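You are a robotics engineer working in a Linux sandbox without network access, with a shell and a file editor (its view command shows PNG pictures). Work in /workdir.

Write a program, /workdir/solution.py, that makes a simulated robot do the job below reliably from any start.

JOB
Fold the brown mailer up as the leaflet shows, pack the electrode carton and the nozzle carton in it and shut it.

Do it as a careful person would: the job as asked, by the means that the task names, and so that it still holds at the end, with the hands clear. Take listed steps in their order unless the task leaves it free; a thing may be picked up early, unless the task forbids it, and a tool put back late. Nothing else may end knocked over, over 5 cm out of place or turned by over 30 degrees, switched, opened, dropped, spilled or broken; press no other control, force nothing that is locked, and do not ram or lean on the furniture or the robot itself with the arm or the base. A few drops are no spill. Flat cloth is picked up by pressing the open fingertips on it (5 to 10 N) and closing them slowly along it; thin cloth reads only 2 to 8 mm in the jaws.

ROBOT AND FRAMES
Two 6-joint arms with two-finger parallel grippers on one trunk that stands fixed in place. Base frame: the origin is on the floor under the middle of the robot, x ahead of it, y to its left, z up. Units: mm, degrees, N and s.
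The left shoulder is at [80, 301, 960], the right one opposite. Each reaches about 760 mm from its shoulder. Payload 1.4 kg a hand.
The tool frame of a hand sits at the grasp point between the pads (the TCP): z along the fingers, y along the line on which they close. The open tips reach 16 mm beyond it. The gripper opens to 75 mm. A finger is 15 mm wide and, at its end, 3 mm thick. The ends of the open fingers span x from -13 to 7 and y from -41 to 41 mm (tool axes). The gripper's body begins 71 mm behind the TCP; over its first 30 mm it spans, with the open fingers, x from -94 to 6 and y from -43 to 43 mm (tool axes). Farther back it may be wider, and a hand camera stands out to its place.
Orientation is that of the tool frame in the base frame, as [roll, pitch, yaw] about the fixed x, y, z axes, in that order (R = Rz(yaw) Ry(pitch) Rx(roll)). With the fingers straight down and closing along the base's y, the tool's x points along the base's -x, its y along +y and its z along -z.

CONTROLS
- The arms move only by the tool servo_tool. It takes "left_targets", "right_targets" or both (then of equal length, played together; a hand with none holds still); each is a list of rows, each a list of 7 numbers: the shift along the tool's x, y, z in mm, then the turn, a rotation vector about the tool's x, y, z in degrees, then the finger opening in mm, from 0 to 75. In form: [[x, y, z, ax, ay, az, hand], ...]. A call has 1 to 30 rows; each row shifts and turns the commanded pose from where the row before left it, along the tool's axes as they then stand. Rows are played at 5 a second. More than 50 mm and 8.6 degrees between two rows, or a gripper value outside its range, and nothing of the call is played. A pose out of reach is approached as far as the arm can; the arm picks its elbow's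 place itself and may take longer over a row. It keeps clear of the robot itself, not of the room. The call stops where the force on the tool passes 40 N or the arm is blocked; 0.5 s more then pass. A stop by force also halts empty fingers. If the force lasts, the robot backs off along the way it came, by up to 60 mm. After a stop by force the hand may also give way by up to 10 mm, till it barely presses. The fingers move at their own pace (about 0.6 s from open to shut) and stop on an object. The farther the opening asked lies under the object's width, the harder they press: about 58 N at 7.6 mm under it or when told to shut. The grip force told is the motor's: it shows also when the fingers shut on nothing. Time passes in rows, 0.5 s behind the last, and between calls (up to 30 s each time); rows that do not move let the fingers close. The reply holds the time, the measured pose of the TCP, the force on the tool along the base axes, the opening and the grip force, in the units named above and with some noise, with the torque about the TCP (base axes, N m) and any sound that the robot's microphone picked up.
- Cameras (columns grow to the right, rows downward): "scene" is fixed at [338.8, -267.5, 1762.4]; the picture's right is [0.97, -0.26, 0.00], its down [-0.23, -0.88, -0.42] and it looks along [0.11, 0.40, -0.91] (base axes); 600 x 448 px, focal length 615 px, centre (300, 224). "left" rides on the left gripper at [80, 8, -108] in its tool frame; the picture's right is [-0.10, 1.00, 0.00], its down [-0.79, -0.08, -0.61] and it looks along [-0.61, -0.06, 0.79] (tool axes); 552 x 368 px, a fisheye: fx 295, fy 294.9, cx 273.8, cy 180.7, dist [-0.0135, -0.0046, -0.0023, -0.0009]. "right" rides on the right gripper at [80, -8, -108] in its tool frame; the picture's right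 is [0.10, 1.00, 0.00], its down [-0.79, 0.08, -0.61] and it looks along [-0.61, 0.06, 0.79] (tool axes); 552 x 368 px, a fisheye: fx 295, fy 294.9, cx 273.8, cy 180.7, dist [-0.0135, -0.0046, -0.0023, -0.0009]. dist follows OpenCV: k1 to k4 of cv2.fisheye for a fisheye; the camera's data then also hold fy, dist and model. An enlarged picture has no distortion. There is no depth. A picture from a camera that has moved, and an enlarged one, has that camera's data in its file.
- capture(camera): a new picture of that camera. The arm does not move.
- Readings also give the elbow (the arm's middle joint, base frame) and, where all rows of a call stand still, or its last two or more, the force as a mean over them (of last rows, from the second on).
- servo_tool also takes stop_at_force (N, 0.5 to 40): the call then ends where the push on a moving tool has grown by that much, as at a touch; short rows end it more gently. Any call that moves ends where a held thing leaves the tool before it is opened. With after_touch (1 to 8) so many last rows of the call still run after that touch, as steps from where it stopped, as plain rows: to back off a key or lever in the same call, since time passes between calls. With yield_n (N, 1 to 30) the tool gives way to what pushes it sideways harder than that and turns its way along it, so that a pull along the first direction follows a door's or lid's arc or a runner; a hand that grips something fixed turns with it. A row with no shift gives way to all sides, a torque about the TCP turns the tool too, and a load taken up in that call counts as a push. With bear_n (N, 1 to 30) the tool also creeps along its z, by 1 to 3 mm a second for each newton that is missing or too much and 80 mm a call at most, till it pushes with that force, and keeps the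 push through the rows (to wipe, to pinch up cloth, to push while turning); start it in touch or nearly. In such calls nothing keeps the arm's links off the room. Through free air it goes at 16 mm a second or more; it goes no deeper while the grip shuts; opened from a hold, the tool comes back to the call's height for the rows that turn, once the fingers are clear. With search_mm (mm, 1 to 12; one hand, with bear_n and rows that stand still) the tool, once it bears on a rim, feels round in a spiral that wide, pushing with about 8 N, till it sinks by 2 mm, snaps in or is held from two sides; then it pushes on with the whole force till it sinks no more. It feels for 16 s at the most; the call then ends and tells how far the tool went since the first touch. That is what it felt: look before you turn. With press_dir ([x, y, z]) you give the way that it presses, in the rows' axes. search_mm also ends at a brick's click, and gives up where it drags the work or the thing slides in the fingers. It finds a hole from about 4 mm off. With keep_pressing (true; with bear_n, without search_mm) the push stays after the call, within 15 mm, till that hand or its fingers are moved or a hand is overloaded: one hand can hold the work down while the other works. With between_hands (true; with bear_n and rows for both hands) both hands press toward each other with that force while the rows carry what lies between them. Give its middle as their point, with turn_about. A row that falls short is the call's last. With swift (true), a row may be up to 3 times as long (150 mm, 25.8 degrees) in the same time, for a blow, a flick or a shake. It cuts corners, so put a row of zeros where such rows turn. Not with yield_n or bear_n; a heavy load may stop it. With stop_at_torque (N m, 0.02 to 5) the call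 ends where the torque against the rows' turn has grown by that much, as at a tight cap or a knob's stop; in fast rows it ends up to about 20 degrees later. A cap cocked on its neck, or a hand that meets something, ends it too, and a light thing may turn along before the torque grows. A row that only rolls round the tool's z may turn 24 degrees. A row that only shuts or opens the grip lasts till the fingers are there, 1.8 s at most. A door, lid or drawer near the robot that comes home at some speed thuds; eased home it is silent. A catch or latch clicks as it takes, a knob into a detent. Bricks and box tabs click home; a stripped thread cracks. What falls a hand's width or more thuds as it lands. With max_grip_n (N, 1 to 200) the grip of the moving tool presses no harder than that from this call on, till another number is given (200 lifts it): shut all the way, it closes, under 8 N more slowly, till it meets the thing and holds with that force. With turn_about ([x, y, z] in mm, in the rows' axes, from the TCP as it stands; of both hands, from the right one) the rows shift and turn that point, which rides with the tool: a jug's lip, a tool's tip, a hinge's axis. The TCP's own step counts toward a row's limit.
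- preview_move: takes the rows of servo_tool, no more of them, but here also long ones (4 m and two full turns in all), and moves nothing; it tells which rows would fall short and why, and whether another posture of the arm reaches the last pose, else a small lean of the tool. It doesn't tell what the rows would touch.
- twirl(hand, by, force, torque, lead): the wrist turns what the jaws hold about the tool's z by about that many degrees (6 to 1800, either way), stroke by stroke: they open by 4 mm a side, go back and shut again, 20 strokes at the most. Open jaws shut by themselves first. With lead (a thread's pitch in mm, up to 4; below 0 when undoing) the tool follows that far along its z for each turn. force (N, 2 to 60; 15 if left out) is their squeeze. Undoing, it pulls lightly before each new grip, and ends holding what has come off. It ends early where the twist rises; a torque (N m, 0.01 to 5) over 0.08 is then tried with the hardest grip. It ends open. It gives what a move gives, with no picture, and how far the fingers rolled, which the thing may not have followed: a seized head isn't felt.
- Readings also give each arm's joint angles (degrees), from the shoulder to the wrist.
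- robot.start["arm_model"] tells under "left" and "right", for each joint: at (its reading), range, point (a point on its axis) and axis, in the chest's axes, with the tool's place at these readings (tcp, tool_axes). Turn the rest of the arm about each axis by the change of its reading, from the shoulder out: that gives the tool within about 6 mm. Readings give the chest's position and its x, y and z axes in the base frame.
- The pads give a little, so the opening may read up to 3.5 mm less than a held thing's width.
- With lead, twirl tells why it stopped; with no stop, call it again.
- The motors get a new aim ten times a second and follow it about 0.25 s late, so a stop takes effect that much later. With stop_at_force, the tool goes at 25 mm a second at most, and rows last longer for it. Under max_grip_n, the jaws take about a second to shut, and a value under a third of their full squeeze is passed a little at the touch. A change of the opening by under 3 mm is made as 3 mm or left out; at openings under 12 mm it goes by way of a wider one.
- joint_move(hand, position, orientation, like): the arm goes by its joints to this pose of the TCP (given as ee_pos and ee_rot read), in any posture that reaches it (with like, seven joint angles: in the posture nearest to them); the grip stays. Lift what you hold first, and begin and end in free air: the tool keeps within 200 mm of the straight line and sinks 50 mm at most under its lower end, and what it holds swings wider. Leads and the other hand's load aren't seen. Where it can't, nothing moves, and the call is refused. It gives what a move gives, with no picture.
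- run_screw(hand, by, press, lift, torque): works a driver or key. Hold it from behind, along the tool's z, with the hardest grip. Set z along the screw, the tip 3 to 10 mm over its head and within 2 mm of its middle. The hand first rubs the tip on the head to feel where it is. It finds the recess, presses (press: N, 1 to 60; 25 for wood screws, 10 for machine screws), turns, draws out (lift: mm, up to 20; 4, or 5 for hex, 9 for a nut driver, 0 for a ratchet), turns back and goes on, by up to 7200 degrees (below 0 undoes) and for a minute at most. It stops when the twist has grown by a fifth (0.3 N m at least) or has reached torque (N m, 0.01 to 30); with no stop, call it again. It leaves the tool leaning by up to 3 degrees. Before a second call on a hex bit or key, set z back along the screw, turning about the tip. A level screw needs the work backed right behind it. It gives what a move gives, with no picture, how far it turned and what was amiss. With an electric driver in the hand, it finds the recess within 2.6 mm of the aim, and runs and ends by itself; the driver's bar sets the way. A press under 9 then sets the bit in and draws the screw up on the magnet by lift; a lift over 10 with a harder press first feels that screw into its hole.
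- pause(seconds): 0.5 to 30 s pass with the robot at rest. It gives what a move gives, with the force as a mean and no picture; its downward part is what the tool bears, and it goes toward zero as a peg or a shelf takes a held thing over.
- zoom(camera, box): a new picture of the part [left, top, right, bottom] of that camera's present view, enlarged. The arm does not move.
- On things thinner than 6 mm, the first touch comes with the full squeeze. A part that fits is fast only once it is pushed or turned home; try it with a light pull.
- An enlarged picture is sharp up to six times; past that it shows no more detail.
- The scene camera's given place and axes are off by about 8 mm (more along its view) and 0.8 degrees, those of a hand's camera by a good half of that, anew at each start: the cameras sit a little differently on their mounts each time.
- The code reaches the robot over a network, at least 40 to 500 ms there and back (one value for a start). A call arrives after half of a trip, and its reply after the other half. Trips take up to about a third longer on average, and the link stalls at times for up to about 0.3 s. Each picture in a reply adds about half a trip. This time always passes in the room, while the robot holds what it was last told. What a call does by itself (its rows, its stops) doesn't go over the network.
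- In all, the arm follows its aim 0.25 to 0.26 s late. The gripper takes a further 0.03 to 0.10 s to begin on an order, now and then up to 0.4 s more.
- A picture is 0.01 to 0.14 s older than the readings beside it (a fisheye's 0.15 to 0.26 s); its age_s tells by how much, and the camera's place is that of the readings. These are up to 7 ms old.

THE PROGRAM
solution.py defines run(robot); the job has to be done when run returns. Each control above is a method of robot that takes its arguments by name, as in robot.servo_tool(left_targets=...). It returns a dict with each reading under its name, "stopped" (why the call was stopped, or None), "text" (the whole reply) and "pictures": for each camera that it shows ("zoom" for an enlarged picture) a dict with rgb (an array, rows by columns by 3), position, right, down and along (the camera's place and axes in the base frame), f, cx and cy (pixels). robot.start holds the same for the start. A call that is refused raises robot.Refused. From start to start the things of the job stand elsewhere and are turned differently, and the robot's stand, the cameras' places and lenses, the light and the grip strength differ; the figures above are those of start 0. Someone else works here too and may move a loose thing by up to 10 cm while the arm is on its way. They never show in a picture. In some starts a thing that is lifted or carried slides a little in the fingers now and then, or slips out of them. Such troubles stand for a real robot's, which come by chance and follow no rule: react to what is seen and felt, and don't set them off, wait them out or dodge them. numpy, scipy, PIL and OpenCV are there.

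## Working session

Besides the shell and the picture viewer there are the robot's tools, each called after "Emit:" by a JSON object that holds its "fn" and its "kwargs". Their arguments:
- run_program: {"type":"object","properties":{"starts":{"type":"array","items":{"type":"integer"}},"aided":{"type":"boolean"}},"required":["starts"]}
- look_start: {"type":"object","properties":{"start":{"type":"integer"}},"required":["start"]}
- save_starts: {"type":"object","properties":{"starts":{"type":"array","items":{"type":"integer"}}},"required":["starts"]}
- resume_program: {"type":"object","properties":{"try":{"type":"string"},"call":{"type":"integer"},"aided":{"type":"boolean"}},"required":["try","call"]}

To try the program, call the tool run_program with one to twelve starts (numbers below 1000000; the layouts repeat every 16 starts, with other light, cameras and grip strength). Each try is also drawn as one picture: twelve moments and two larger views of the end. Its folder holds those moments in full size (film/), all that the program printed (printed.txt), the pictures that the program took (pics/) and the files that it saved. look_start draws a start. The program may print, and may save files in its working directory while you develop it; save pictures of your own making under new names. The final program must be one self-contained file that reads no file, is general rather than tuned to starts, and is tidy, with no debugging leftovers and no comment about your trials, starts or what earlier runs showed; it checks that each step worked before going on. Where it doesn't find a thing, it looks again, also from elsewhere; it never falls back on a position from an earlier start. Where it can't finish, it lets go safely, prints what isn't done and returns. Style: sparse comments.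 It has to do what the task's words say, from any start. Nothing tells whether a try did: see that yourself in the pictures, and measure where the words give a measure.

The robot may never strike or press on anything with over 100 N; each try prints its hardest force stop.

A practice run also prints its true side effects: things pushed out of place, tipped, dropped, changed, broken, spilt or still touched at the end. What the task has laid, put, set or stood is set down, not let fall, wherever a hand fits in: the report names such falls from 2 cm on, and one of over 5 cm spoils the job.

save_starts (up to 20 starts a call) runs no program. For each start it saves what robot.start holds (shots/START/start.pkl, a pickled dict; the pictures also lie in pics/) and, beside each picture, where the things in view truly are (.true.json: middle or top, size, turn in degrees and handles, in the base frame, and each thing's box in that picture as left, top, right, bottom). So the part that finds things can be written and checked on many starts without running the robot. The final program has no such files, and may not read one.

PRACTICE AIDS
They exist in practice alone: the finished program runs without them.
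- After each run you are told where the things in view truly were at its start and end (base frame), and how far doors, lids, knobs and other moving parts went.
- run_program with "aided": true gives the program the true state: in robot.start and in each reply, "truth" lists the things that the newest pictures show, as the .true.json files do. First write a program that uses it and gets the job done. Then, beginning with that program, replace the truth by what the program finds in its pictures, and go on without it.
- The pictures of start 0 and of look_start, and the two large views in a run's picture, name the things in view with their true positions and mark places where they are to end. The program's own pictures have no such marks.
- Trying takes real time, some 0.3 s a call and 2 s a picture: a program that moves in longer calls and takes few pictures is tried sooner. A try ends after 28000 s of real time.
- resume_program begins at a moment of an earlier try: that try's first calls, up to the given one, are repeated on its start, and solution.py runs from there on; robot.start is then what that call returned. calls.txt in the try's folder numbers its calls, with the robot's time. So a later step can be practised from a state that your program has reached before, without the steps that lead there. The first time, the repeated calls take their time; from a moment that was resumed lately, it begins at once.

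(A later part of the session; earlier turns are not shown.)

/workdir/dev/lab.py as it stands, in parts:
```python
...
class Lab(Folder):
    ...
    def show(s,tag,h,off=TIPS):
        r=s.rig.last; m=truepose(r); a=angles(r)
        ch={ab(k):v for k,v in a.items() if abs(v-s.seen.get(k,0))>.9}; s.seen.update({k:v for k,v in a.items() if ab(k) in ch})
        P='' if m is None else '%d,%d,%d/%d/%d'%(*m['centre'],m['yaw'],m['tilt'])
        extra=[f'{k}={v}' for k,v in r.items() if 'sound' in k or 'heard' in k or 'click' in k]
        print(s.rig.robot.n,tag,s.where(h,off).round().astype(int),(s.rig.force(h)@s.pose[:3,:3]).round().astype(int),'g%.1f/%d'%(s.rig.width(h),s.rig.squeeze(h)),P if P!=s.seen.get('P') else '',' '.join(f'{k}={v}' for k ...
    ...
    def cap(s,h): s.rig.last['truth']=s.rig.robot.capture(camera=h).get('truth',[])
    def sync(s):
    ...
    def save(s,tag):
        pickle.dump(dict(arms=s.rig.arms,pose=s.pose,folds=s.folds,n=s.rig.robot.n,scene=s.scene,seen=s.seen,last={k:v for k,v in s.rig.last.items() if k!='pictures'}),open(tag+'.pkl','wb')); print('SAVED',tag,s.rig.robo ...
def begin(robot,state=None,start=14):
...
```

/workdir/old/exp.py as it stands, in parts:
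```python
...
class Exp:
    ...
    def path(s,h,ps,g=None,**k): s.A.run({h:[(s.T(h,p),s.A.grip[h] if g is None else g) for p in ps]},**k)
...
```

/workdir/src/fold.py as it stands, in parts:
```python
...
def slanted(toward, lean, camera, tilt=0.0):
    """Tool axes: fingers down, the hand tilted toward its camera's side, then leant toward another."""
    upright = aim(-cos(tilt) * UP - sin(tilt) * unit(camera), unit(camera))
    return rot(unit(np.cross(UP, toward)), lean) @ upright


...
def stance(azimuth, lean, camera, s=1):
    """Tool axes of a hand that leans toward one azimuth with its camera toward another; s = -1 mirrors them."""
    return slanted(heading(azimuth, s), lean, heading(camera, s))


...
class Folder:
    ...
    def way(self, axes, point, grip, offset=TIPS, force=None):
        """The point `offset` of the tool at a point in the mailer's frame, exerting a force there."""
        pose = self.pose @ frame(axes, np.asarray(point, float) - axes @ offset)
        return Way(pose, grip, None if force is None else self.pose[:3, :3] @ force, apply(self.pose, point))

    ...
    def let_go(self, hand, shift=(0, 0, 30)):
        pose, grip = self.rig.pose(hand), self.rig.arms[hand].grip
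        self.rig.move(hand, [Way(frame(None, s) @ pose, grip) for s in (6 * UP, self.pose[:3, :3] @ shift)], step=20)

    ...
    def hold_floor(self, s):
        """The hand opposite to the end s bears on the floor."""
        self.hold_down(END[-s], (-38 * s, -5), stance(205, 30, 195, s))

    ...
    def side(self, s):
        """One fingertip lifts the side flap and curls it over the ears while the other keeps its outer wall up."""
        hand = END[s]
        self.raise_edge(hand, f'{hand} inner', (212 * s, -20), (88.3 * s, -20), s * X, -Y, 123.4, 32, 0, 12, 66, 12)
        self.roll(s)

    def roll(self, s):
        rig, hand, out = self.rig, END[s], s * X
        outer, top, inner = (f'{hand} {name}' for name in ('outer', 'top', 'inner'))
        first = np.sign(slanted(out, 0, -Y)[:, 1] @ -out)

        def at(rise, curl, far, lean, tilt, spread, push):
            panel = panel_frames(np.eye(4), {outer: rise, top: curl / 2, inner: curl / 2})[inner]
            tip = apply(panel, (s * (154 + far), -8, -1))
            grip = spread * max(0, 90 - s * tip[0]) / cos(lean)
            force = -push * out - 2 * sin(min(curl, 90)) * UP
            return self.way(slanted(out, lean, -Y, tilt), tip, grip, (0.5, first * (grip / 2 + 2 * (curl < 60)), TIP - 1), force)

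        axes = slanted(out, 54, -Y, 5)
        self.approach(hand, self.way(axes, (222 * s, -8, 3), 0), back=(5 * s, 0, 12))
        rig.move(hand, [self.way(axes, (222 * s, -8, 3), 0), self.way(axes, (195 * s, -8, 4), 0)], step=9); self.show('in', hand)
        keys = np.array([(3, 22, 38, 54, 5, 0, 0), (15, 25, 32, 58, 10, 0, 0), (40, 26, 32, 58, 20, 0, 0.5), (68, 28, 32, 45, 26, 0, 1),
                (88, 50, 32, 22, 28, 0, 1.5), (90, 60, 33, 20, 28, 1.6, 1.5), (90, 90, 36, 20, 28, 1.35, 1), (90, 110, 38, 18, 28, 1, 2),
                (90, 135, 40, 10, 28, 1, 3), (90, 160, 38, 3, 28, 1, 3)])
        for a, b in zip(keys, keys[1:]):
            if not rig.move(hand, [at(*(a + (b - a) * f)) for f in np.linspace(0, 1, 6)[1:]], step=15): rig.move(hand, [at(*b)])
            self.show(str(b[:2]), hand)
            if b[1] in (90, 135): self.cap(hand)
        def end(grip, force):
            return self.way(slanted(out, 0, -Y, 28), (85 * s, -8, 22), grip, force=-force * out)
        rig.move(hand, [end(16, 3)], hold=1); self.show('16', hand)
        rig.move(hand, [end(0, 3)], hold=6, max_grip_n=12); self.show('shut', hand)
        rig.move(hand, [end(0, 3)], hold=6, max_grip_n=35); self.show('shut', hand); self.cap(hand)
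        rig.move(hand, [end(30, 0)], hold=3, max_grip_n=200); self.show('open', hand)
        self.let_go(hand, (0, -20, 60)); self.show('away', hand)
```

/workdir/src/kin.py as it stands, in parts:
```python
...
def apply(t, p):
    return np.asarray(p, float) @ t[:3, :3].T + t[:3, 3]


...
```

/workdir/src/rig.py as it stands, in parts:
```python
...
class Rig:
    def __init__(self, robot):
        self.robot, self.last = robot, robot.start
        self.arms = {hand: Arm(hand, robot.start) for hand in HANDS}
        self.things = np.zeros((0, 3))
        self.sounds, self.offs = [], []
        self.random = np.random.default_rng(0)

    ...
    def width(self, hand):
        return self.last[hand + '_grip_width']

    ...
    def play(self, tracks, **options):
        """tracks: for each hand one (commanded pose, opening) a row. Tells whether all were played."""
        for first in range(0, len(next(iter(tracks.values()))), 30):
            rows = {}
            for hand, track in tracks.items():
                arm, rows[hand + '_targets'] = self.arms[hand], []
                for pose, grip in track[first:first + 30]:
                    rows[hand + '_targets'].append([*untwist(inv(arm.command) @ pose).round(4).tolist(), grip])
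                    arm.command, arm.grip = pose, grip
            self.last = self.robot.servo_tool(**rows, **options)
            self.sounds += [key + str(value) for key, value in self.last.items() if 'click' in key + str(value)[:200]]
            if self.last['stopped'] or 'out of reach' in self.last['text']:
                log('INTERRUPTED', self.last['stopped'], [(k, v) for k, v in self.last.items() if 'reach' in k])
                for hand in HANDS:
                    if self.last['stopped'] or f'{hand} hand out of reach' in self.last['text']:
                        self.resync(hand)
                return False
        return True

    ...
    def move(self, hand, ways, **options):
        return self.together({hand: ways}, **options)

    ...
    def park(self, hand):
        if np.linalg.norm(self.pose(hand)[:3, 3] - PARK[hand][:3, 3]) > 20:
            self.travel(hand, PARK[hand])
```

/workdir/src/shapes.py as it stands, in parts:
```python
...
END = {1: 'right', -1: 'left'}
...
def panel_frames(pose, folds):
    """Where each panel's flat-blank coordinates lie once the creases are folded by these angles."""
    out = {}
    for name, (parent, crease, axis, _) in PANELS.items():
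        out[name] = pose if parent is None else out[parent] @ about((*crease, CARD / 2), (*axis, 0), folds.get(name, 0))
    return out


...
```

View /workdir/v/m.png

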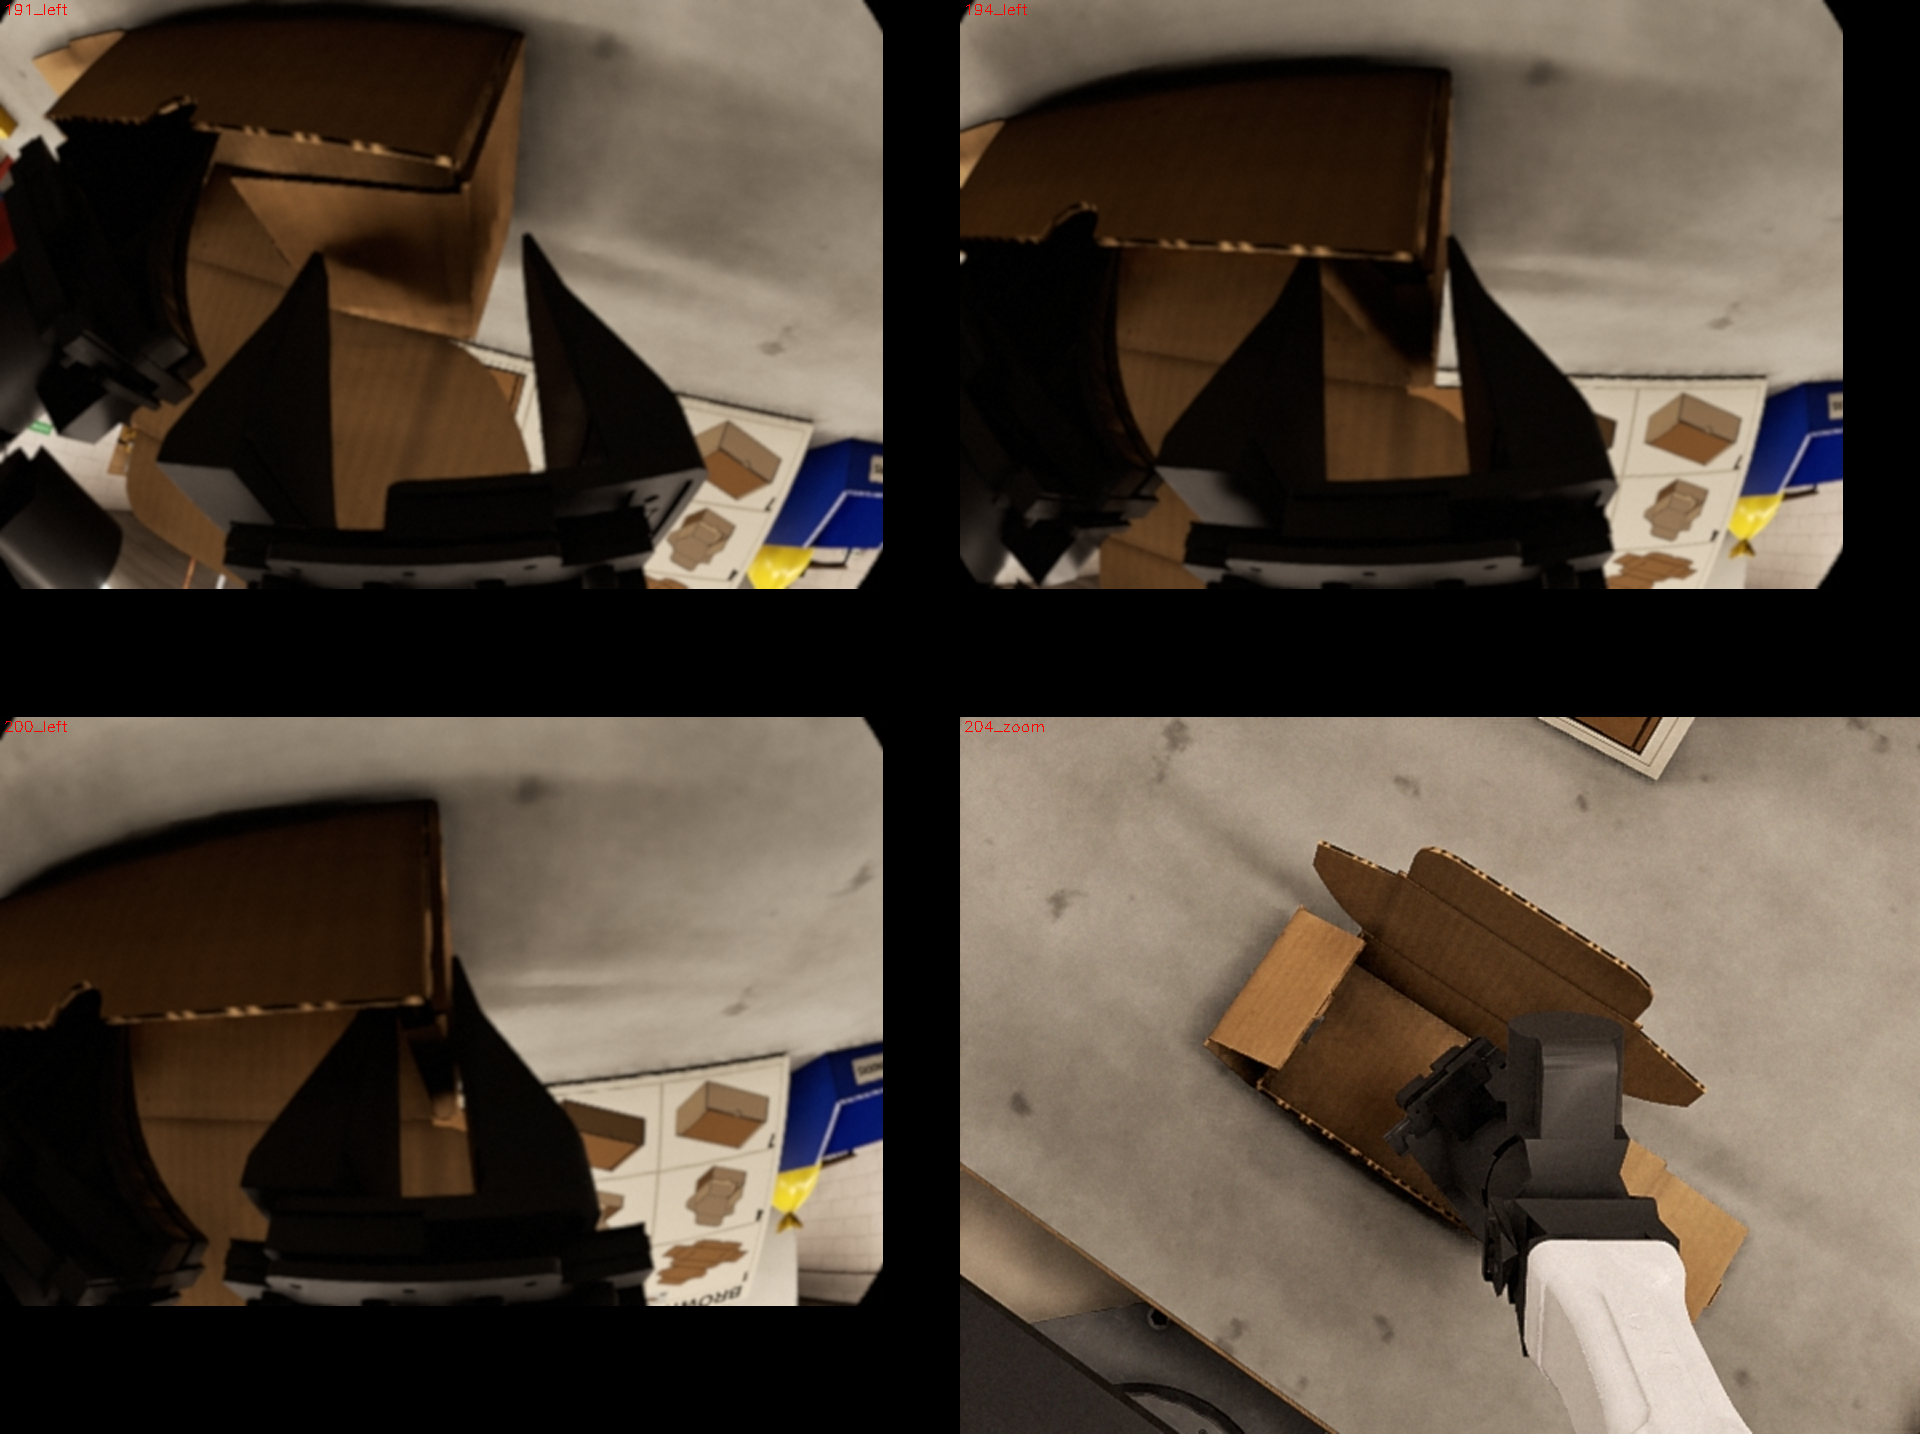

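```bash
cd /workdir; cat > solution.py <<'E'
import sys; sys.path.insert(0,'/workdir/dev')
from lab import *
def run(robot):
    J=begin(robot,(49,154)); rig=J.rig; L,R=HANDS; s=-1; out=s*X; hand=L
    def end(grip, z, force=0):
        return J.way(slanted(out, 0, -Y, 28), (85 * s, -8, z), grip, force=-2 * out+force*UP)
    def txt(): print('   ',[l for l in rig.last['text'].split('\n') if not l.startswith(('left_','right_','chest','truth','t:'))][:6],[k for k in rig.last if not k.startswith(('left_','right_','chest'))])
    rig.move(hand,[end(0,29,2)],hold=3,max_grip_n=10); J.show('shut',hand); txt()
    for z in (31,33,35):
        rig.move(hand,[end(0,z,2)],hold=3); J.show(f'z{z}',hand)
        if rig.width(hand)<11: break
    for z in (30,27,24,20,16):
        rig.move(hand,[end(0,z,0)],hold=2); J.show(f'z{z}',hand); txt()
    rig.move(hand,[end(30,22)],hold=3,max_grip_n=200); J.show('open',hand)
    J.let_go(hand,(0,-20,60)); J.show('away',hand); J.cap(hand); J.sync(); J.show('away',hand)
E
```

```text
(no output)
```

Emit:
{"fn": "resume_program", "kwargs": {"try": "049_start14", "call": 154, "aided": true}}

```text
start 14: the program ran to its end; ended at 365 s after 13 calls; force stops 0; side effects: sp box is still touched; picture: runs/050_start14/film.png
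truly, at the start (base frame, mm): brown mailer middle [374.0, 60.0, 741.0], turned -86.0 degrees; electrode carton middle [340.0, 415.0, 748.0], turned 61.0 degrees; brown mailer inside top [378.0, 61.0, 743.0], turned -86.0 degrees; nozzle carton middle [440.0, -198.0, 748.0], turned 62.0 degrees; brown mailer left wall top middle [362.0, 211.0, 741.0], turned to -0.0 degrees (shut 90.0, open 0.0); brown mailer left outer wall middle [365.0, 178.0, 741.0], turned to -0.0 degrees (shut 90.0, open 0.0); brown mailer right front ear middle [303.0, -53.0, 741.0], turned to -0.0 degrees (shut 90.0, open 0.0); brown mailer left inner wall middle [360.0, 243.0, 741.0], turned to -0.0 degrees (shut 90.0, open 0.0); brown mailer left front ear middle [286.0, 161.0, 741.0], turned to -0.0 degrees (shut 90.0, open 0.0); brown mailer left back ear middle [445.0, 174.0, 741.0], turned to 0.0 degrees (shut 90.0, open 0.0); brown mailer front wall middle [293.0, 54.0, 741.0], turned to 0.0 degrees (shut 90.0, open 0.0); brown mailer right outer wall middle [383.0, -57.0, 741.0], turned to -0.0 degrees (shut 90.0, open 0.0); brown mailer right wall top middle [385.0, -90.0, 741.0], turned to -0.0 degrees (shut 90.0, open 0.0); brown mailer right inner wall middle [388.0, -122.0, 741.0], turned to -0.0 degrees (shut 90.0, open 0.0); brown mailer back wall middle [455.0, 67.0, 741.0], turned to -0.0 degrees (shut 90.0, open 0.0); brown mailer left lid wing middle [526.0, 171.0, 741.0], turned to 0.0 degrees (shut 90.0, open 0.0)
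truly, at the end (base frame, mm): brown mailer middle [407.0, 1.0, 741.0], turned -89.0 degrees; electrode carton middle [340.0, 415.0, 748.0], turned 61.0 degrees; brown mailer inside top [411.0, 1.0, 743.0], turned -89.0 degrees; nozzle carton middle [401.0, -374.0, 748.0], turned 0.0 degrees; brown mailer right front ear middle [376.0, -87.0, 772.0], turned to 84.6 degrees (shut 90.0, open 0.0); brown mailer left inner wall middle [406.0, 98.0, 807.0], turned to 53.3 degrees (shut 90.0, open 0.0); brown mailer right back ear middle [441.0, -85.0, 772.0], turned to 87.1 degrees (shut 90.0, open 0.0); brown mailer front wall middle [353.0, 0.0, 771.0], turned to 84.3 degrees (shut 90.0, open 0.0); brown mailer left front ear middle [375.0, 87.0, 772.0], turned to 86.2 degrees (shut 90.0, open 0.0); brown mailer right outer wall middle [409.0, -117.0, 742.0], turned to 0.7 degrees (shut 90.0, open 0.0); brown mailer left wall top middle [406.0, 125.0, 791.0], turned to 49.8 degrees (shut 90.0, open 0.0); brown mailer back wall middle [462.0, 1.0, 771.0], turned to 83.6 degrees (shut 90.0, open 0.0); brown mailer left outer wall middle [406.0, 108.0, 765.0], turned to 51.6 degrees (shut 90.0, open 0.0); brown mailer left lid wing middle [471.0, 100.0, 850.0], turned to 0.2 degrees (shut 90.0, open 0.0); brown mailer right wall top middle [409.0, -150.0, 742.0], turned to 0.1 degrees (shut 90.0, open 0.0); brown mailer lid middle [473.0, 2.0, 850.0], turned to -1.7 degrees (shut 90.0, open 0.0)
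truly, parts that move: brown mailer left wall top turns from 90 (shut) to 0 (open) degrees: -0 at the start, -0 to 89 on the way, 49.8 at the end; brown mailer left outer wall turns from 90 (shut) to 0 (open) degrees: -0 at the start, -0 to 90.6 on the way, 51.6 at the end; brown mailer right front ear turns from 90 (shut) to 0 (open) degrees: -0 at the start, -0 to 84.6 on the way, 84.6 at the end; brown mailer left inner wall turns from 90 (shut) to 0 (open) degrees: -0 at the start, -0 to 92 on the way, 53.3 at the end; brown mailer left front ear turns from 90 (shut) to 0 (open) degrees: -0 at the start, -0 to 91.6 on the way, 86.2 at the end; brown mailer left back ear turns from 90 (shut) to 0 (open) degrees: 0 at the start, 0 to 91.1 on the way, 88.4 at the end; brown mailer front wall turns from 90 (shut) to 0 (open) degrees: 0 at the start, 0 to 84.5 on the way, 84.3 at the end; brown mailer right outer wall turns from 90 (shut) to 0 (open) degrees: -0 at the start, -0 to 1.5 on the way, 0.7 at the end
155 shut [-79  -6  32] [-1  1 -4] g18.9/7 407,1,742/-89/0 Linner=76.2 Louter=89.1 Ltop=87.9
    ["left joints allow a turn about the tool's z of: [70.0, -80.0]"] ['stopped', 'text', 't', "left joints allow a turn about the tool's z of", 'truth', 'pictures']
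156 z31 [-79  -6  33] [-2  1 -6] g18.6/6 407,1,742/-89/1 Linner=77.7 Ltop=86.9
157 z33 [-80  -6  35] [-2  1 -5] g16.5/8 407,1,743/-89/1 Linner=88.2 Ltop=79.3 Router=1.3
158 z35 [-80  -6  36] [-1  1 -6] g16.2/7  
159 z30 [-80  -6  32] [-1  1 -1] g16.2/7 407,1,742/-89/0 Linner=90.6 Louter=90.2 Ltop=77.3
    ["left joints allow a turn about the tool's z of: [80.0, -80.0]"] ['stopped', 'text', 't', "left joints allow a turn about the tool's z of", 'truth', 'pictures']
160 z27 [-81  -7  32] [-1  0  5] g16.2/6 407,1,741/-89/0 
    ["left joints allow a turn about the tool's z of: [80.0, -80.0]"] ['stopped', 'text', 't', "left joints allow a turn about the tool's z of", 'truth', 'pictures']
161 z24 [-81  -7  30] [-4 -4 13] g16.2/7  
    ["left joints allow a turn about the tool's z of: [80.0, -80.0]"] ['stopped', 'text', 't', "left joints allow a turn about the tool's z of", 'truth', 'pictures']
162 z20 [-81  -6  28] [-4 -5 17] g16.5/8  Linner=91.6
    ["left joints allow a turn about the tool's z of: [70.0, -80.0]"] ['stopped', 'text', 't', "left joints allow a turn about the tool's z of", 'truth', 'pictures']
163 z16 [-81  -5  25] [-5 -7 20] g17.0/10  Ltop=76.3
    ["left joints allow a turn about the tool's z of: [70.0, -80.0]"] ['stopped', 'text', 't', "left joints allow a turn about the tool's z of", 'truth', 'pictures']
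164 open [-76  -5  25] [ 0  0 -1] g30.0/0 408,1,741/-89/0 Linner=80.5 Louter=88.1
165 away [-74 -23  86] [ 0  0 -1] g30.0/0 407,1,741/-89/0 Linner=53.3 Lfe=86.3 Ltop=49.8 Louter=51.6 Lbe=88.5
167 away [-73 -23  86] [ 0  0 -1] g30.0/0
```

```bash
cd /workdir; python3 - <<'E'
import sys; sys.path.insert(0,'src')
from shapes import *
np.set_printoptions(precision=2,suppress=True)
for o,t,i in ((89.1,87.9,76.2),(89.1,86.9,77.7),(89.1,79.3,88.2),(90.2,77.3,90.6),(90.2,76.3,91.6),(90.6,58,122),(90.6,65,110)):
    F=panel_frames(np.eye(4),{'right outer':o,'right top':t,'right inner':i})['right inner']
    print(o,t,i,apply(F,[(154,0,1.5),(211.7,0,0),(211.7,0,3),(214.7,0,0),(214.7,0,3)])[:,[0,2]].ravel())
E
ls shots/14/pics runs/050_start14/pics; grep -n "slot" -r old dev src | head
```

```text
89.1 87.9 76.2 [82.54 60.84 64.42  6.04 67.29  5.17 63.56  3.17 66.43  2.3 ]
89.1 86.9 77.7 [82.54 60.96 64.91  6.   67.79  5.16 64.07  3.12 66.95  2.28]
89.1 79.3 88.2 [82.66 61.84 67.83  6.06 70.75  5.36 67.14  3.14 70.06  2.44]
90.2 77.3 90.6 [81.55 61.95 68.19  5.8  71.12  5.18 67.57  2.86 70.5   2.24]
90.2 76.3 91.6 [81.58 62.06 68.21  5.91 71.15  5.29 67.59  2.98 70.53  2.36]
90.6 58 122 [81.96 63.99 81.07  6.27 84.07  6.31 81.1   3.28 84.1   3.31]
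90.6 65 110 [81.58 63.26 75.66  5.85 78.65  5.62 75.43  2.86 78.42  2.63]
runs/050_start14/pics:
210_left.json
210_left.png
211_zoom.json
211_zoom.png

shots/14/pics:
000_left.json
000_left.png
000_left.true.json
000_right.json
000_right.png
000_right.true.json
000_scene.json
000_scene.png
000_scene.true.json
```

```bash
cd /workdir; cat > solution.py <<'E'
import sys; sys.path.insert(0,'/workdir/dev')
from lab import *
def run(robot):
    J=begin(robot,(49,152)); rig=J.rig; L,R=HANDS; s=-1; out=s*X; hand=L
    first = np.sign(slanted(out, 0, -Y)[:, 1] @ -out)
    def A(x, z, grip, push=0, lift=0, lean=0):
        return J.way(slanted(out, lean, -Y, 24), (x * s, -5, z), grip, (0.5, first * grip / 2, TIP), force=push * out+lift*UP)
    def txt(): print('   ',[l for l in rig.last['text'].split('\n') if not l.startswith(('left','right','chest','truth','t:'))][:6])
    off=(0.5, first * 20, TIP)
    rig.move(hand,[A(48,22,42,2,0,5),A(52,11,40,2,0,2)],hold=2,step=6); J.show('deep',hand,off)
    for x,p in ((62,5),(66,9),(70,13),(74,17),(78,20)):
        rig.move(hand,[A(x,11,40,p,3)],hold=3,step=4); J.show(f'p{p}',hand,off); txt()
        if J.seen['left top']+J.seen['left inner']>178: break
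    J.cap(hand)
    rig.move(hand,[A(78,11,40,5,0),A(70,11,40,0)],hold=3,step=5); J.show('back',hand,off)
    J.let_go(hand,(0,-20,70)); J.show('away',hand); J.cap(hand); J.sync(); J.show('away',hand)
E
```

```text
(no output)
```

Emit:
{"fn": "resume_program", "kwargs": {"try": "049_start14", "call": 152, "aided": true}}

```text
start 14: the program ran to its end; ended at 366 s after 11 calls; force stops 0; side effects: sp box is still touched; picture: runs/051_start14/film.png
truly, at the start (base frame, mm): brown mailer middle [374.0, 60.0, 741.0], turned -86.0 degrees; electrode carton middle [340.0, 415.0, 748.0], turned 61.0 degrees; brown mailer inside top [378.0, 61.0, 743.0], turned -86.0 degrees; nozzle carton middle [440.0, -198.0, 748.0], turned 62.0 degrees; brown mailer left wall top middle [362.0, 211.0, 741.0], turned to -0.0 degrees (shut 90.0, open 0.0); brown mailer left outer wall middle [365.0, 178.0, 741.0], turned to -0.0 degrees (shut 90.0, open 0.0); brown mailer right front ear middle [303.0, -53.0, 741.0], turned to -0.0 degrees (shut 90.0, open 0.0); brown mailer left inner wall middle [360.0, 243.0, 741.0], turned to -0.0 degrees (shut 90.0, open 0.0); brown mailer left front ear middle [286.0, 161.0, 741.0], turned to -0.0 degrees (shut 90.0, open 0.0); brown mailer left back ear middle [445.0, 174.0, 741.0], turned to 0.0 degrees (shut 90.0, open 0.0); brown mailer front wall middle [293.0, 54.0, 741.0], turned to 0.0 degrees (shut 90.0, open 0.0); brown mailer right outer wall middle [383.0, -57.0, 741.0], turned to -0.0 degrees (shut 90.0, open 0.0); brown mailer right wall top middle [385.0, -90.0, 741.0], turned to -0.0 degrees (shut 90.0, open 0.0); brown mailer right inner wall middle [388.0, -122.0, 741.0], turned to -0.0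 degrees (shut 90.0, open 0.0); brown mailer back wall middle [455.0, 67.0, 741.0], turned to -0.0 degrees (shut 90.0, open 0.0); brown mailer left lid wing middle [526.0, 171.0, 741.0], turned to 0.0 degrees (shut 90.0, open 0.0)
truly, at the end (base frame, mm): brown mailer middle [409.0, 21.0, 741.0], turned -89.0 degrees; electrode carton middle [340.0, 415.0, 748.0], turned 61.0 degrees; brown mailer inside top [413.0, 21.0, 743.0], turned -89.0 degrees; nozzle carton middle [401.0, -374.0, 748.0], turned 0.0 degrees; brown mailer right front ear middle [378.0, -68.0, 772.0], turned to 82.7 degrees (shut 90.0, open 0.0); brown mailer left inner wall middle [408.0, 119.0, 808.0], turned to 47.7 degrees (shut 90.0, open 0.0); brown mailer right back ear middle [442.0, -65.0, 772.0], turned to 86.9 degrees (shut 90.0, open 0.0); brown mailer right outer wall middle [411.0, -97.0, 742.0], turned to 0.4 degrees (shut 90.0, open 0.0); brown mailer left front ear middle [376.0, 107.0, 772.0], turned to 86.2 degrees (shut 90.0, open 0.0); brown mailer front wall middle [355.0, 20.0, 771.0], turned to 84.3 degrees (shut 90.0, open 0.0); brown mailer left wall top middle [408.0, 145.0, 791.0], turned to 52.3 degrees (shut 90.0, open 0.0); brown mailer left outer wall middle [408.0, 128.0, 765.0], turned to 51.3 degrees (shut 90.0, open 0.0); brown mailer back wall middle [464.0, 21.0, 771.0], turned to 83.8 degrees (shut 90.0, open 0.0); brown mailer left back ear middle [440.0, 107.0, 772.0], turned to 88.4 degrees (shut 90.0, open 0.0); brown mailer right wall top middle [411.0, -130.0, 742.0], turned to 0.1 degrees (shut 90.0, open 0.0); brown mailer left lid wing middle [472.0, 120.0, 850.0], turned to 0.2 degrees (shut 90.0, open 0.0)
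truly, parts that move: brown mailer left wall top turns from 90 (shut) to 0 (open) degrees: -0 at the start, -0 to 90.5 on the way, 52.3 at the end; brown mailer left outer wall turns from 90 (shut) to 0 (open) degrees: -0 at the start, -0 to 90.6 on the way, 51.3 at the end; brown mailer right front ear turns from 90 (shut) to 0 (open) degrees: -0 at the start, -0 to 84.6 on the way, 82.7 at the end; brown mailer left inner wall turns from 90 (shut) to 0 (open) degrees: -0 at the start, -0 to 84.3 on the way, 47.7 at the end; brown mailer left front ear turns from 90 (shut) to 0 (open) degrees: -0 at the start, -0 to 91.6 on the way, 86.2 at the end; brown mailer left back ear turns from 90 (shut) to 0 (open) degrees: 0 at the start, 0 to 91.1 on the way, 88.4 at the end; brown mailer front wall turns from 90 (shut) to 0 (open) degrees: 0 at the start, 0 to 84.5 on the way, 84.3 at the end; brown mailer right outer wall turns from 90 (shut) to 0 (open) degrees: -0 at the start, -0 to 0.5 on the way, 0.4 at the end
153 deep [-53  -3  14] [-1 -1  3] g41.6/0  Linner=62.3 Ltop=89.5 back=83.5
154 p5 [-65  -1  13] [ 2  1 -1] g38.9/1  Louter=89.5 Linner=71.3 Ltop=90.5
    []
155 p9 [-70  -1  13] [ 4 -1  0] g39.2/1 408,3,741/-89/0 Linner=73.0
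    []
156 p13 [-77  -2  13] [6 0 3] g39.2/2 409,8,741/-89/0 Linner=74.9 Ltop=89.1
    []
157 p17 [-84  -1  12] [8 0 7] g39.4/3 410,13,741/-89/0 Linner=76.7 Ltop=87.9
    []
158 p20 [-96  -2  11] [9 0 5] g39.4/3 410,22,741/-89/0 Linner=84.3 Ltop=82.7 Rfe=82.8
    []
160 back [-71  -3  13] [-3  0  0] g39.2/1  Linner=71.1 Ltop=79.8
161 away [-90 -23  85] [-2 -3 -1] g38.9/0 409,21,741/-89/0 Linner=47.7 Lfe=86.3 Ltop=52.3 Louter=51.3 Lbe=88.4
163 away [-69 -25  85] [-2 -3 -1] g38.9/0
```

```bash
cd /workdir; cat > solution.py <<'E'
import sys; sys.path.insert(0,'/workdir/dev')
from lab import *
def run(robot):
    J=begin(robot,(49,152)); rig=J.rig; L,R=HANDS; s=-1; out=s*X; hand=L
    def P(x, z, grip, push=0, lift=0, lean=0):
        return J.way(slanted(out, lean, -Y, 24), (x * s, -5, z), grip, force=push * out+lift*UP)
    def txt(): print('   ',[l for l in rig.last['text'].split('\n') if not l.startswith(('left','right','chest','truth','t:'))][:6])
    rig.move(hand,[P(70,22,44,0,0,3),P(72,9,40,0,0,0)],hold=2,step=6); J.show('deep',hand)
    rig.move(hand,[P(77,9,28,0,1,0)],hold=2,step=6); J.show('deep',hand)
    for x,g in ((80,10),(82,20),(84,35),(85,58)):
        rig.move(hand,[P(x,9,0,0,3)],hold=7,step=4,max_grip_n=g); J.show(f'g{g}',hand); txt()
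        if J.seen['left top']+J.seen['left inner']>178: break
    J.cap(hand)
    for z in (6,3):
        rig.move(hand,[P(85,z,0,0,0)],hold=3,step=4,max_grip_n=10); J.show(f'z{z}',hand); txt()
    rig.move(hand,[P(85,9,30)],hold=3,step=5,max_grip_n=200); J.show('back',hand)
    J.let_go(hand,(0,-20,70)); J.show('away',hand); J.cap(hand); J.sync(); J.show('away',hand)
E
```

```text
(no output)
```

Emit:
{"fn": "resume_program", "kwargs": {"try": "049_start14", "call": 152, "aided": true}}

```text
start 14: the program ran to its end; ended at 362 s after 11 calls; force stops 0; side effects: sp box is still touched; picture: runs/052_start14/film.png
truly, at the start (base frame, mm): brown mailer middle [374.0, 60.0, 741.0], turned -86.0 degrees; electrode carton middle [340.0, 415.0, 748.0], turned 61.0 degrees; brown mailer inside top [378.0, 61.0, 743.0], turned -86.0 degrees; nozzle carton middle [440.0, -198.0, 748.0], turned 62.0 degrees; brown mailer left wall top middle [362.0, 211.0, 741.0], turned to -0.0 degrees (shut 90.0, open 0.0); brown mailer left outer wall middle [365.0, 178.0, 741.0], turned to -0.0 degrees (shut 90.0, open 0.0); brown mailer right front ear middle [303.0, -53.0, 741.0], turned to -0.0 degrees (shut 90.0, open 0.0); brown mailer left inner wall middle [360.0, 243.0, 741.0], turned to -0.0 degrees (shut 90.0, open 0.0); brown mailer left front ear middle [286.0, 161.0, 741.0], turned to -0.0 degrees (shut 90.0, open 0.0); brown mailer left back ear middle [445.0, 174.0, 741.0], turned to 0.0 degrees (shut 90.0, open 0.0); brown mailer front wall middle [293.0, 54.0, 741.0], turned to 0.0 degrees (shut 90.0, open 0.0); brown mailer right outer wall middle [383.0, -57.0, 741.0], turned to -0.0 degrees (shut 90.0, open 0.0); brown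 mailer right wall top middle [385.0, -90.0, 741.0], turned to -0.0 degrees (shut 90.0, open 0.0); brown mailer right inner wall middle [388.0, -122.0, 741.0], turned to -0.0 degrees (shut 90.0, open 0.0); brown mailer back wall middle [455.0, 67.0, 741.0], turned to -0.0 degrees (shut 90.0, open 0.0); brown mailer left lid wing middle [526.0, 171.0, 741.0], turned to 0.0 degrees (shut 90.0, open 0.0)
truly, at the end (base frame, mm): brown mailer middle [407.0, 1.0, 741.0], turned -89.0 degrees; electrode carton middle [340.0, 415.0, 748.0], turned 61.0 degrees; brown mailer inside top [411.0, 1.0, 743.0], turned -89.0 degrees; nozzle carton middle [401.0, -374.0, 748.0], turned 0.0 degrees; brown mailer right front ear middle [376.0, -87.0, 772.0], turned to 84.6 degrees (shut 90.0, open 0.0); brown mailer left inner wall middle [407.0, 96.0, 802.0], turned to 63.2 degrees (shut 90.0, open 0.0); brown mailer right back ear middle [441.0, -85.0, 772.0], turned to 87.1 degrees (shut 90.0, open 0.0); brown mailer left front ear middle [375.0, 87.0, 772.0], turned to 86.2 degrees (shut 90.0, open 0.0); brown mailer front wall middle [353.0, 0.0, 771.0], turned to 84.3 degrees (shut 90.0, open 0.0); brown mailer left wall top middle [406.0, 125.0, 791.0], turned to 50.3 degrees (shut 90.0, open 0.0); brown mailer right outer wall middle [409.0, -117.0, 742.0], turned to 0.2 degrees (shut 90.0, open 0.0); brown mailer left outer wall middle [406.0, 107.0, 765.0], turned to 51.7 degrees (shut 90.0, open 0.0); brown mailer back wall middle [462.0, 1.0, 771.0], turned to 83.8 degrees (shut 90.0, open 0.0); brown mailer left lid wing middle [471.0, 100.0, 850.0], turned to 0.2 degrees (shut 90.0, open 0.0); brown mailer right wall top middle [409.0, -150.0, 742.0], turned to 0.1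 degrees (shut 90.0, open 0.0); brown mailer lid middle [472.0, 1.0, 850.0], turned to -1.7 degrees (shut 90.0, open 0.0)
truly, parts that move: brown mailer left wall top turns from 90 (shut) to 0 (open) degrees: -0 at the start, -0 to 90.5 on the way, 50.3 at the end; brown mailer left outer wall turns from 90 (shut) to 0 (open) degrees: -0 at the start, -0 to 90.4 on the way, 51.7 at the end; brown mailer right front ear turns from 90 (shut) to 0 (open) degrees: -0 at the start, -0 to 84.6 on the way, 84.6 at the end; brown mailer left inner wall turns from 90 (shut) to 0 (open) degrees: -0 at the start, -0 to 110.7 on the way, 63.2 at the end; brown mailer left front ear turns from 90 (shut) to 0 (open) degrees: -0 at the start, -0 to 90 on the way, 86.2 at the end; brown mailer left back ear turns from 90 (shut) to 0 (open) degrees: 0 at the start, 0 to 0 on the way, 0 at the end; brown mailer front wall turns from 90 (shut) to 0 (open) degrees: 0 at the start, 0 to 84.3 on the way, 84.3 at the end; brown mailer right outer wall turns from 90 (shut) to 0 (open) degrees: -0 at the start, -0 to 0.2 on the way, 0.2 at the end
153 deep [-69  -3  13] [-1 -1  3] g40.0/0  Linner=60.1 Ltop=89.3 back=83.4
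154 deep [-76  -2  13] [-1  0  0] g26.2/2  Linner=72.3 Louter=89.3 Ltop=90.5
155 g10 [-79  -2  13] [-2 -1  0] g18.9/7  Linner=94.6 Louter=90.4 Ltop=74.7
    []
156 g20 [-84  -2  13] [-2  0  1] g8.9/19  Linner=110.7 Ltop=69.4
    []
158 z6 [-86  -2  12] [ 0 -1 12] g8.9/20  
    []
159 z3 [-86  -2  11] [-3 -4 18] g8.9/19  
    []
160 back [-81  -4  10] [ 2  2 -1] g30.0/0 408,1,741/-89/0 Louter=88.7 Linner=95.3
161 away [-79 -23  81] [ 1  1 -2] g30.0/0 407,1,741/-89/0 Linner=63.2 Lfe=86.3 Ltop=50.3 Louter=51.7
163 away [-78 -23  81] [ 1  1 -2] g30.0/0
```

```bash
cd /workdir; cat > solution.py <<'E'
import sys; sys.path.insert(0,'/workdir/dev')
from lab import *
def run(robot):
    J=begin(robot,(52,155)); rig=J.rig; L,R=HANDS; s=-1; out=s*X; hand=L
    def P(x, z, grip, push=0, lift=0, lean=0):
        return J.way(slanted(out, lean, -Y, 24), (x * s, -5, z), grip, force=push * out+lift*UP)
    def txt(): print('   ',[l for l in rig.last['text'].split('\n') if not l.startswith(('left','right','chest','truth','t:'))][:6])
    for x,g in ((82,14),(84,17),(85,20)):
        rig.move(hand,[P(x,9,0,0,3)],hold=7,step=4,max_grip_n=g); J.show(f'g{g}',hand); txt()
        if J.seen['left top']+J.seen['left inner']>178: break
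    for f in (8,16,22,28,34):
        rig.move(hand,[P(85,9,0,0,-f)],hold=4,step=4); J.show(f'f{f}',hand); txt()
        if J.seen['left top']>85: break
    rig.move(hand,[P(85,9,0,0,-5)],hold=2,step=4); J.show(f'ease',hand); txt()
    rig.move(hand,[P(85,9,30,0,-3)],hold=3,step=5,max_grip_n=200); J.show('back',hand)
    J.let_go(hand,(0,-20,70)); J.show('away',hand); J.cap(hand); J.sync(); J.show('away',hand)
E
ls v; ls runs/00[2-7]*/pics | head -60
```

```text
leaf.png
m.png
rect.png
sc0.png
sc1.png
sc2.png
sc3.png
runs/002_start8/pics:
000_left.json
000_left.png
000_right.json
000_right.png
000_scene.json
000_scene.png
001_zoom.json
001_zoom.png
002_zoom.json
002_zoom.png
003_zoom.json
003_zoom.png
004_zoom.json
004_zoom.png
005_zoom.json
005_zoom.png
006_zoom.json
006_zoom.png
007_zoom.json
007_zoom.png
008_zoom.json
008_zoom.png
009_zoom.json
009_zoom.png
010_zoom.json
010_zoom.png

runs/003_start4/pics:
000_left.json
000_left.png
000_right.json
000_right.png
000_scene.json
000_scene.png
001_zoom.json
001_zoom.png
002_zoom.json
002_zoom.png
003_zoom.json
003_zoom.png
004_zoom.json
004_zoom.png
005_zoom.json
005_zoom.png
006_zoom.json
006_zoom.png
007_zoom.json
007_zoom.png
008_zoom.json
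008_zoom.png
009_zoom.json
009_zoom.png

runs/004_start15/pics:
000_left.json
000_left.png
000_right.json
000_right.png
000_scene.json
```

Emit:
{"fn": "resume_program", "kwargs": {"try": "052_start14", "call": 155, "aided": true}}

```text
start 14: the program ran to its end; ended at 373 s after 11 calls; force stops 0; side effects: sp box is still touched; picture: runs/053_start14/film.png
truly, at the start (base frame, mm): brown mailer middle [374.0, 60.0, 741.0], turned -86.0 degrees; electrode carton middle [340.0, 415.0, 748.0], turned 61.0 degrees; brown mailer inside top [378.0, 61.0, 743.0], turned -86.0 degrees; nozzle carton middle [440.0, -198.0, 748.0], turned 62.0 degrees; brown mailer left wall top middle [362.0, 211.0, 741.0], turned to -0.0 degrees (shut 90.0, open 0.0); brown mailer left outer wall middle [365.0, 178.0, 741.0], turned to -0.0 degrees (shut 90.0, open 0.0); brown mailer right front ear middle [303.0, -53.0, 741.0], turned to -0.0 degrees (shut 90.0, open 0.0); brown mailer left inner wall middle [360.0, 243.0, 741.0], turned to -0.0 degrees (shut 90.0, open 0.0); brown mailer left front ear middle [286.0, 161.0, 741.0], turned to -0.0 degrees (shut 90.0, open 0.0); brown mailer left back ear middle [445.0, 174.0, 741.0], turned to 0.0 degrees (shut 90.0, open 0.0); brown mailer front wall middle [293.0, 54.0, 741.0], turned to 0.0 degrees (shut 90.0, open 0.0); brown mailer right outer wall middle [383.0, -57.0, 741.0], turned to -0.0 degrees (shut 90.0, open 0.0); brown mailer right wall top middle [385.0, -90.0, 741.0], turned to -0.0 degrees (shut 90.0, open 0.0); brown mailer right inner wall middle [388.0, -122.0, 741.0], turned to -0.0 degrees (shut 90.0, open 0.0); brown mailer back wall middle [455.0, 67.0, 741.0], turned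 to -0.0 degrees (shut 90.0, open 0.0); brown mailer left lid wing middle [526.0, 171.0, 741.0], turned to 0.0 degrees (shut 90.0, open 0.0)
truly, at the end (base frame, mm): brown mailer middle [408.0, 1.0, 741.0], turned -89.0 degrees; electrode carton middle [340.0, 415.0, 748.0], turned 61.0 degrees; nozzle carton middle [401.0, -374.0, 748.0], turned 0.0 degrees; brown mailer left wall top middle [407.0, 86.0, 801.0], turned to 82.7 degrees (shut 90.0, open 0.0); brown mailer right front ear middle [379.0, -87.0, 770.0], turned to 84.6 degrees (shut 90.0, open 0.0); brown mailer right back ear middle [438.0, -85.0, 770.0], turned to 87.1 degrees (shut 90.0, open 0.0); brown mailer left front ear middle [377.0, 86.0, 770.0], turned to 89.4 degrees (shut 90.0, open 0.0); brown mailer front wall middle [355.0, 0.0, 771.0], turned to 88.5 degrees (shut 90.0, open 0.0); brown mailer left inner wall middle [407.0, 82.0, 773.0], turned to 96.6 degrees (shut 90.0, open 0.0); brown mailer left outer wall middle [407.0, 89.0, 771.0], turned to 89.5 degrees (shut 90.0, open 0.0); brown mailer right outer wall middle [409.0, -117.0, 742.0], turned to 0.1 degrees (shut 90.0, open 0.0); brown mailer back wall middle [460.0, 1.0, 771.0], turned to 88.4 degrees (shut 90.0, open 0.0); brown mailer left lid wing middle [463.0, 100.0, 850.0], turned to 0.2 degrees (shut 90.0, open 0.0); brown mailer right wall top middle [409.0, -150.0, 742.0], turned to 0.1 degrees (shut 90.0, open 0.0); brown mailer lid middle [465.0, 2.0, 850.0], turned to -2.8 degrees (shut 90.0, open 0.0); brown mailer right lid wing middle [466.0, -97.0, 850.0], turned to 0.4 degrees (shut 90.0, open 0.0)
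truly, parts that move: brown mailer left wall top turns from 90 (shut) to 0 (open) degrees: -0 at the start, -0 to 90.5 on the way, 82.7 at the end; brown mailer left outer wall turns from 90 (shut) to 0 (open) degrees: -0 at the start, -0 to 90.4 on the way, 89.5 at the end; brown mailer right front ear turns from 90 (shut) to 0 (open) degrees: -0 at the start, -0 to 84.6 on the way, 84.6 at the end; brown mailer left inner wall turns from 90 (shut) to 0 (open) degrees: -0 at the start, -0 to 111.3 on the way, 96.6 at the end; brown mailer left front ear turns from 90 (shut) to 0 (open) degrees: -0 at the start, -0 to 90 on the way, 89.4 at the end; brown mailer left back ear turns from 90 (shut) to 0 (open) degrees: 0 at the start, 0 to 0 on the way, 0 at the end; brown mailer front wall turns from 90 (shut) to 0 (open) degrees: 0 at the start, 0 to 88.5 on the way, 88.5 at the end; brown mailer right outer wall turns from 90 (shut) to 0 (open) degrees: -0 at the start, -0 to 0.1 on the way, 0.1 at the end
156 g14 [-84  -2  13] [-2 -1  2] g9.2/11  Louter=90.3 Linner=111.3 Ltop=68.7
    []
157 f8 [-86  -3  11] [ 0  0 12] g9.2/10  Linner=105.5 Ltop=74.8
    []
158 f16 [-86  -4   7] [-1 -1 18] g9.2/11  Linner=97.5 Ltop=83.0 front=88.1 back=88.0 heard=click
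    ['heard: click']
159 f22 [-87  -5   4] [-1 -1 21] g9.2/11 408,1,741/-89/0 
    []
160 f28 [-89  -8   2] [-1 -1 25] g9.2/12  
    []
161 f34 [-89 -11  -2] [ 0  1 26] g9.2/11  
    []
162 ease [-84  -3   7] [0 2 0] g9.2/12 407,1,742/-89/0 lid=-2.7
    []
163 back [-86  -6   8] [ 0  1 -1] g30.2/0 408,1,741/-89/0 Linner=96.6
164 away [-84 -25  78] [ 2  2 -2] g30.2/0  
166 away [-83 -26  78] [ 2  2 -2] g30.2/0
```

```bash
cd /workdir; python3 - <<'E'
import re
s=open('src/fold.py').read()
i=s.index("                (90, 135, 40, 10, 28, 1, 3), (90, 160")
s=s[:i]+'''                (90, 135, 42, 8, 26, 1, 2)])
        rig.move(hand, [at(*(a + (b - a) * f)) for a, b in zip(keys, keys[1:]) for f in np.linspace(0, 1, 6)[1:]], step=15); self.show('rolled', hand)
        return self.lock(s)

    def lock(self, s):
        """Pinches the double wall shut at its foot and drags the inner wall down till its tab clicks."""
        rig, hand = self.rig, END[s]

        def at(x, z, grip, press=0.0):
            return self.way(slanted(s * X, 0, -Y, 24), (x * s, -5, z), grip, force=-press * UP)

        rig.clicks = 0
        rig.move(hand, [at(72, 12, 40), at(77, 10, 28)], step=6, hold=1); self.show('deep', hand)
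        for squeeze, presses in ((14, (18, 24)), (20, (22, 30)), (30, (26, 32))):
            for _ in range(2):
                if rig.move(hand, [at(83, 10, 0, -3)], step=4, hold=8, max_grip_n=squeeze):
                    break
            self.show('pinch', hand)
            for press in presses:
                if rig.width(hand) < 11.5 and not rig.clicks:
                    rig.move(hand, [at(85, 10, 0, press)], step=3, hold=3); self.show('press', hand)
            if rig.clicks:
                break
        rig.move(hand, [at(85, 8, 0, 2)], step=5, hold=1)
        rig.move(hand, [at(85, 8, 26)], hold=2, max_grip_n=200); self.show('open', hand)
        self.let_go(hand, (0, -28, 66)); self.show('away', hand)
        return rig.clicks > 0
'''
s=s.replace("(-38 * s, -5), stance(205, 30, 195, s))","(-32 * s, -5), stance(205, 30, 195, s))")
open('src/fold.py','w').write(s)
s=open('src/rig.py').read()
s=s.replace("self.sounds, self.offs = [], []","self.clicks, self.offs = 0, []")
s=s.replace("""            self.sounds += [key + str(value) for key, value in self.last.items() if 'click' in key + str(value)[:200]]
""","""            self.clicks += 'click' in str(self.last.get('heard'))
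""")
open('src/rig.py','w').write(s)
E
cat > solution.py <<'E'
import sys; sys.path.insert(0,'/workdir/dev')
from lab import *
def run(robot):
    J=begin(robot,(53,166)); rig=J.rig; L,R=HANDS; J.sync()
    J.let_go(R,(30,0,70)); rig.park(R)
    J.hold_floor(1); J.side(1); rig.park(R); J.let_go(L,(-30,0,70)); rig.park(L); J.sync(); J.save('tray')
E
python3 dev/dry.py 14 | grep -v "^[0-9]"
```

```text
DRY: {'other': 15, 'table': -8, 'front': -1, 'right front ear': 1}
edge at [210.4 -20.   15.4]
DRY: {'right inner': -2}
DRY: {'right inner': 3, 'other': 17}
DRY: {'other': 7, 'right front ear': 5}
DRY: {'other': 1, 'right front ear': 2, 'right back ear': 4}
DRY: {'other': 9, 'right front ear': -5, 'right back ear': -4}
DRY: {'other': 14, 'right front ear': -4, 'right back ear': -2}
DRY: {'other': 14, 'right front ear': -4, 'right back ear': -2}
DRY: {'other': 12, 'right front ear': -5, 'right back ear': -4}
DRY: {'other': 14, 'right front ear': -4, 'right back ear': -2}
DRY: {'other': 14, 'right front ear': -4, 'right back ear': -2}
DRY: {'other': 12, 'right front ear': -5, 'right back ear': -4}
DRY: {'other': 14, 'right front ear': -4, 'right back ear': -2}
DRY: {'other': 14, 'right front ear': -4, 'right back ear': -2}
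DRY: {'other': 14, 'right front ear': -4, 'right back ear': -2}
DRY: {'other': 14}
DRY: {'other': 14}
SAVED tray 201
calls 37 time 72 cpu 2
```

```bash
cd /workdir; sed -i 's/(-32 \* s, -5), stance(205, 30, 195, s))/(-40 * s, -5), stance(205, 28, 195, s))/' src/fold.py; python3 dev/dry.py 14 | grep -v "^[0-9]" | head -8
```

```text
DRY: {'other': 15, 'table': -8, 'front': -1, 'right front ear': 1}
edge at [210.4 -20.   15.4]
DRY: {'right inner': -2}
DRY: {'right inner': 3}
DRY: {'other': 11, 'right front ear': 5}
DRY: {'other': 4, 'right front ear': 2, 'right back ear': 4}
DRY: {'other': 13, 'right front ear': -5, 'right back ear': -4}
DRY: {'other': 18, 'right front ear': -4, 'right back ear': -2}
```

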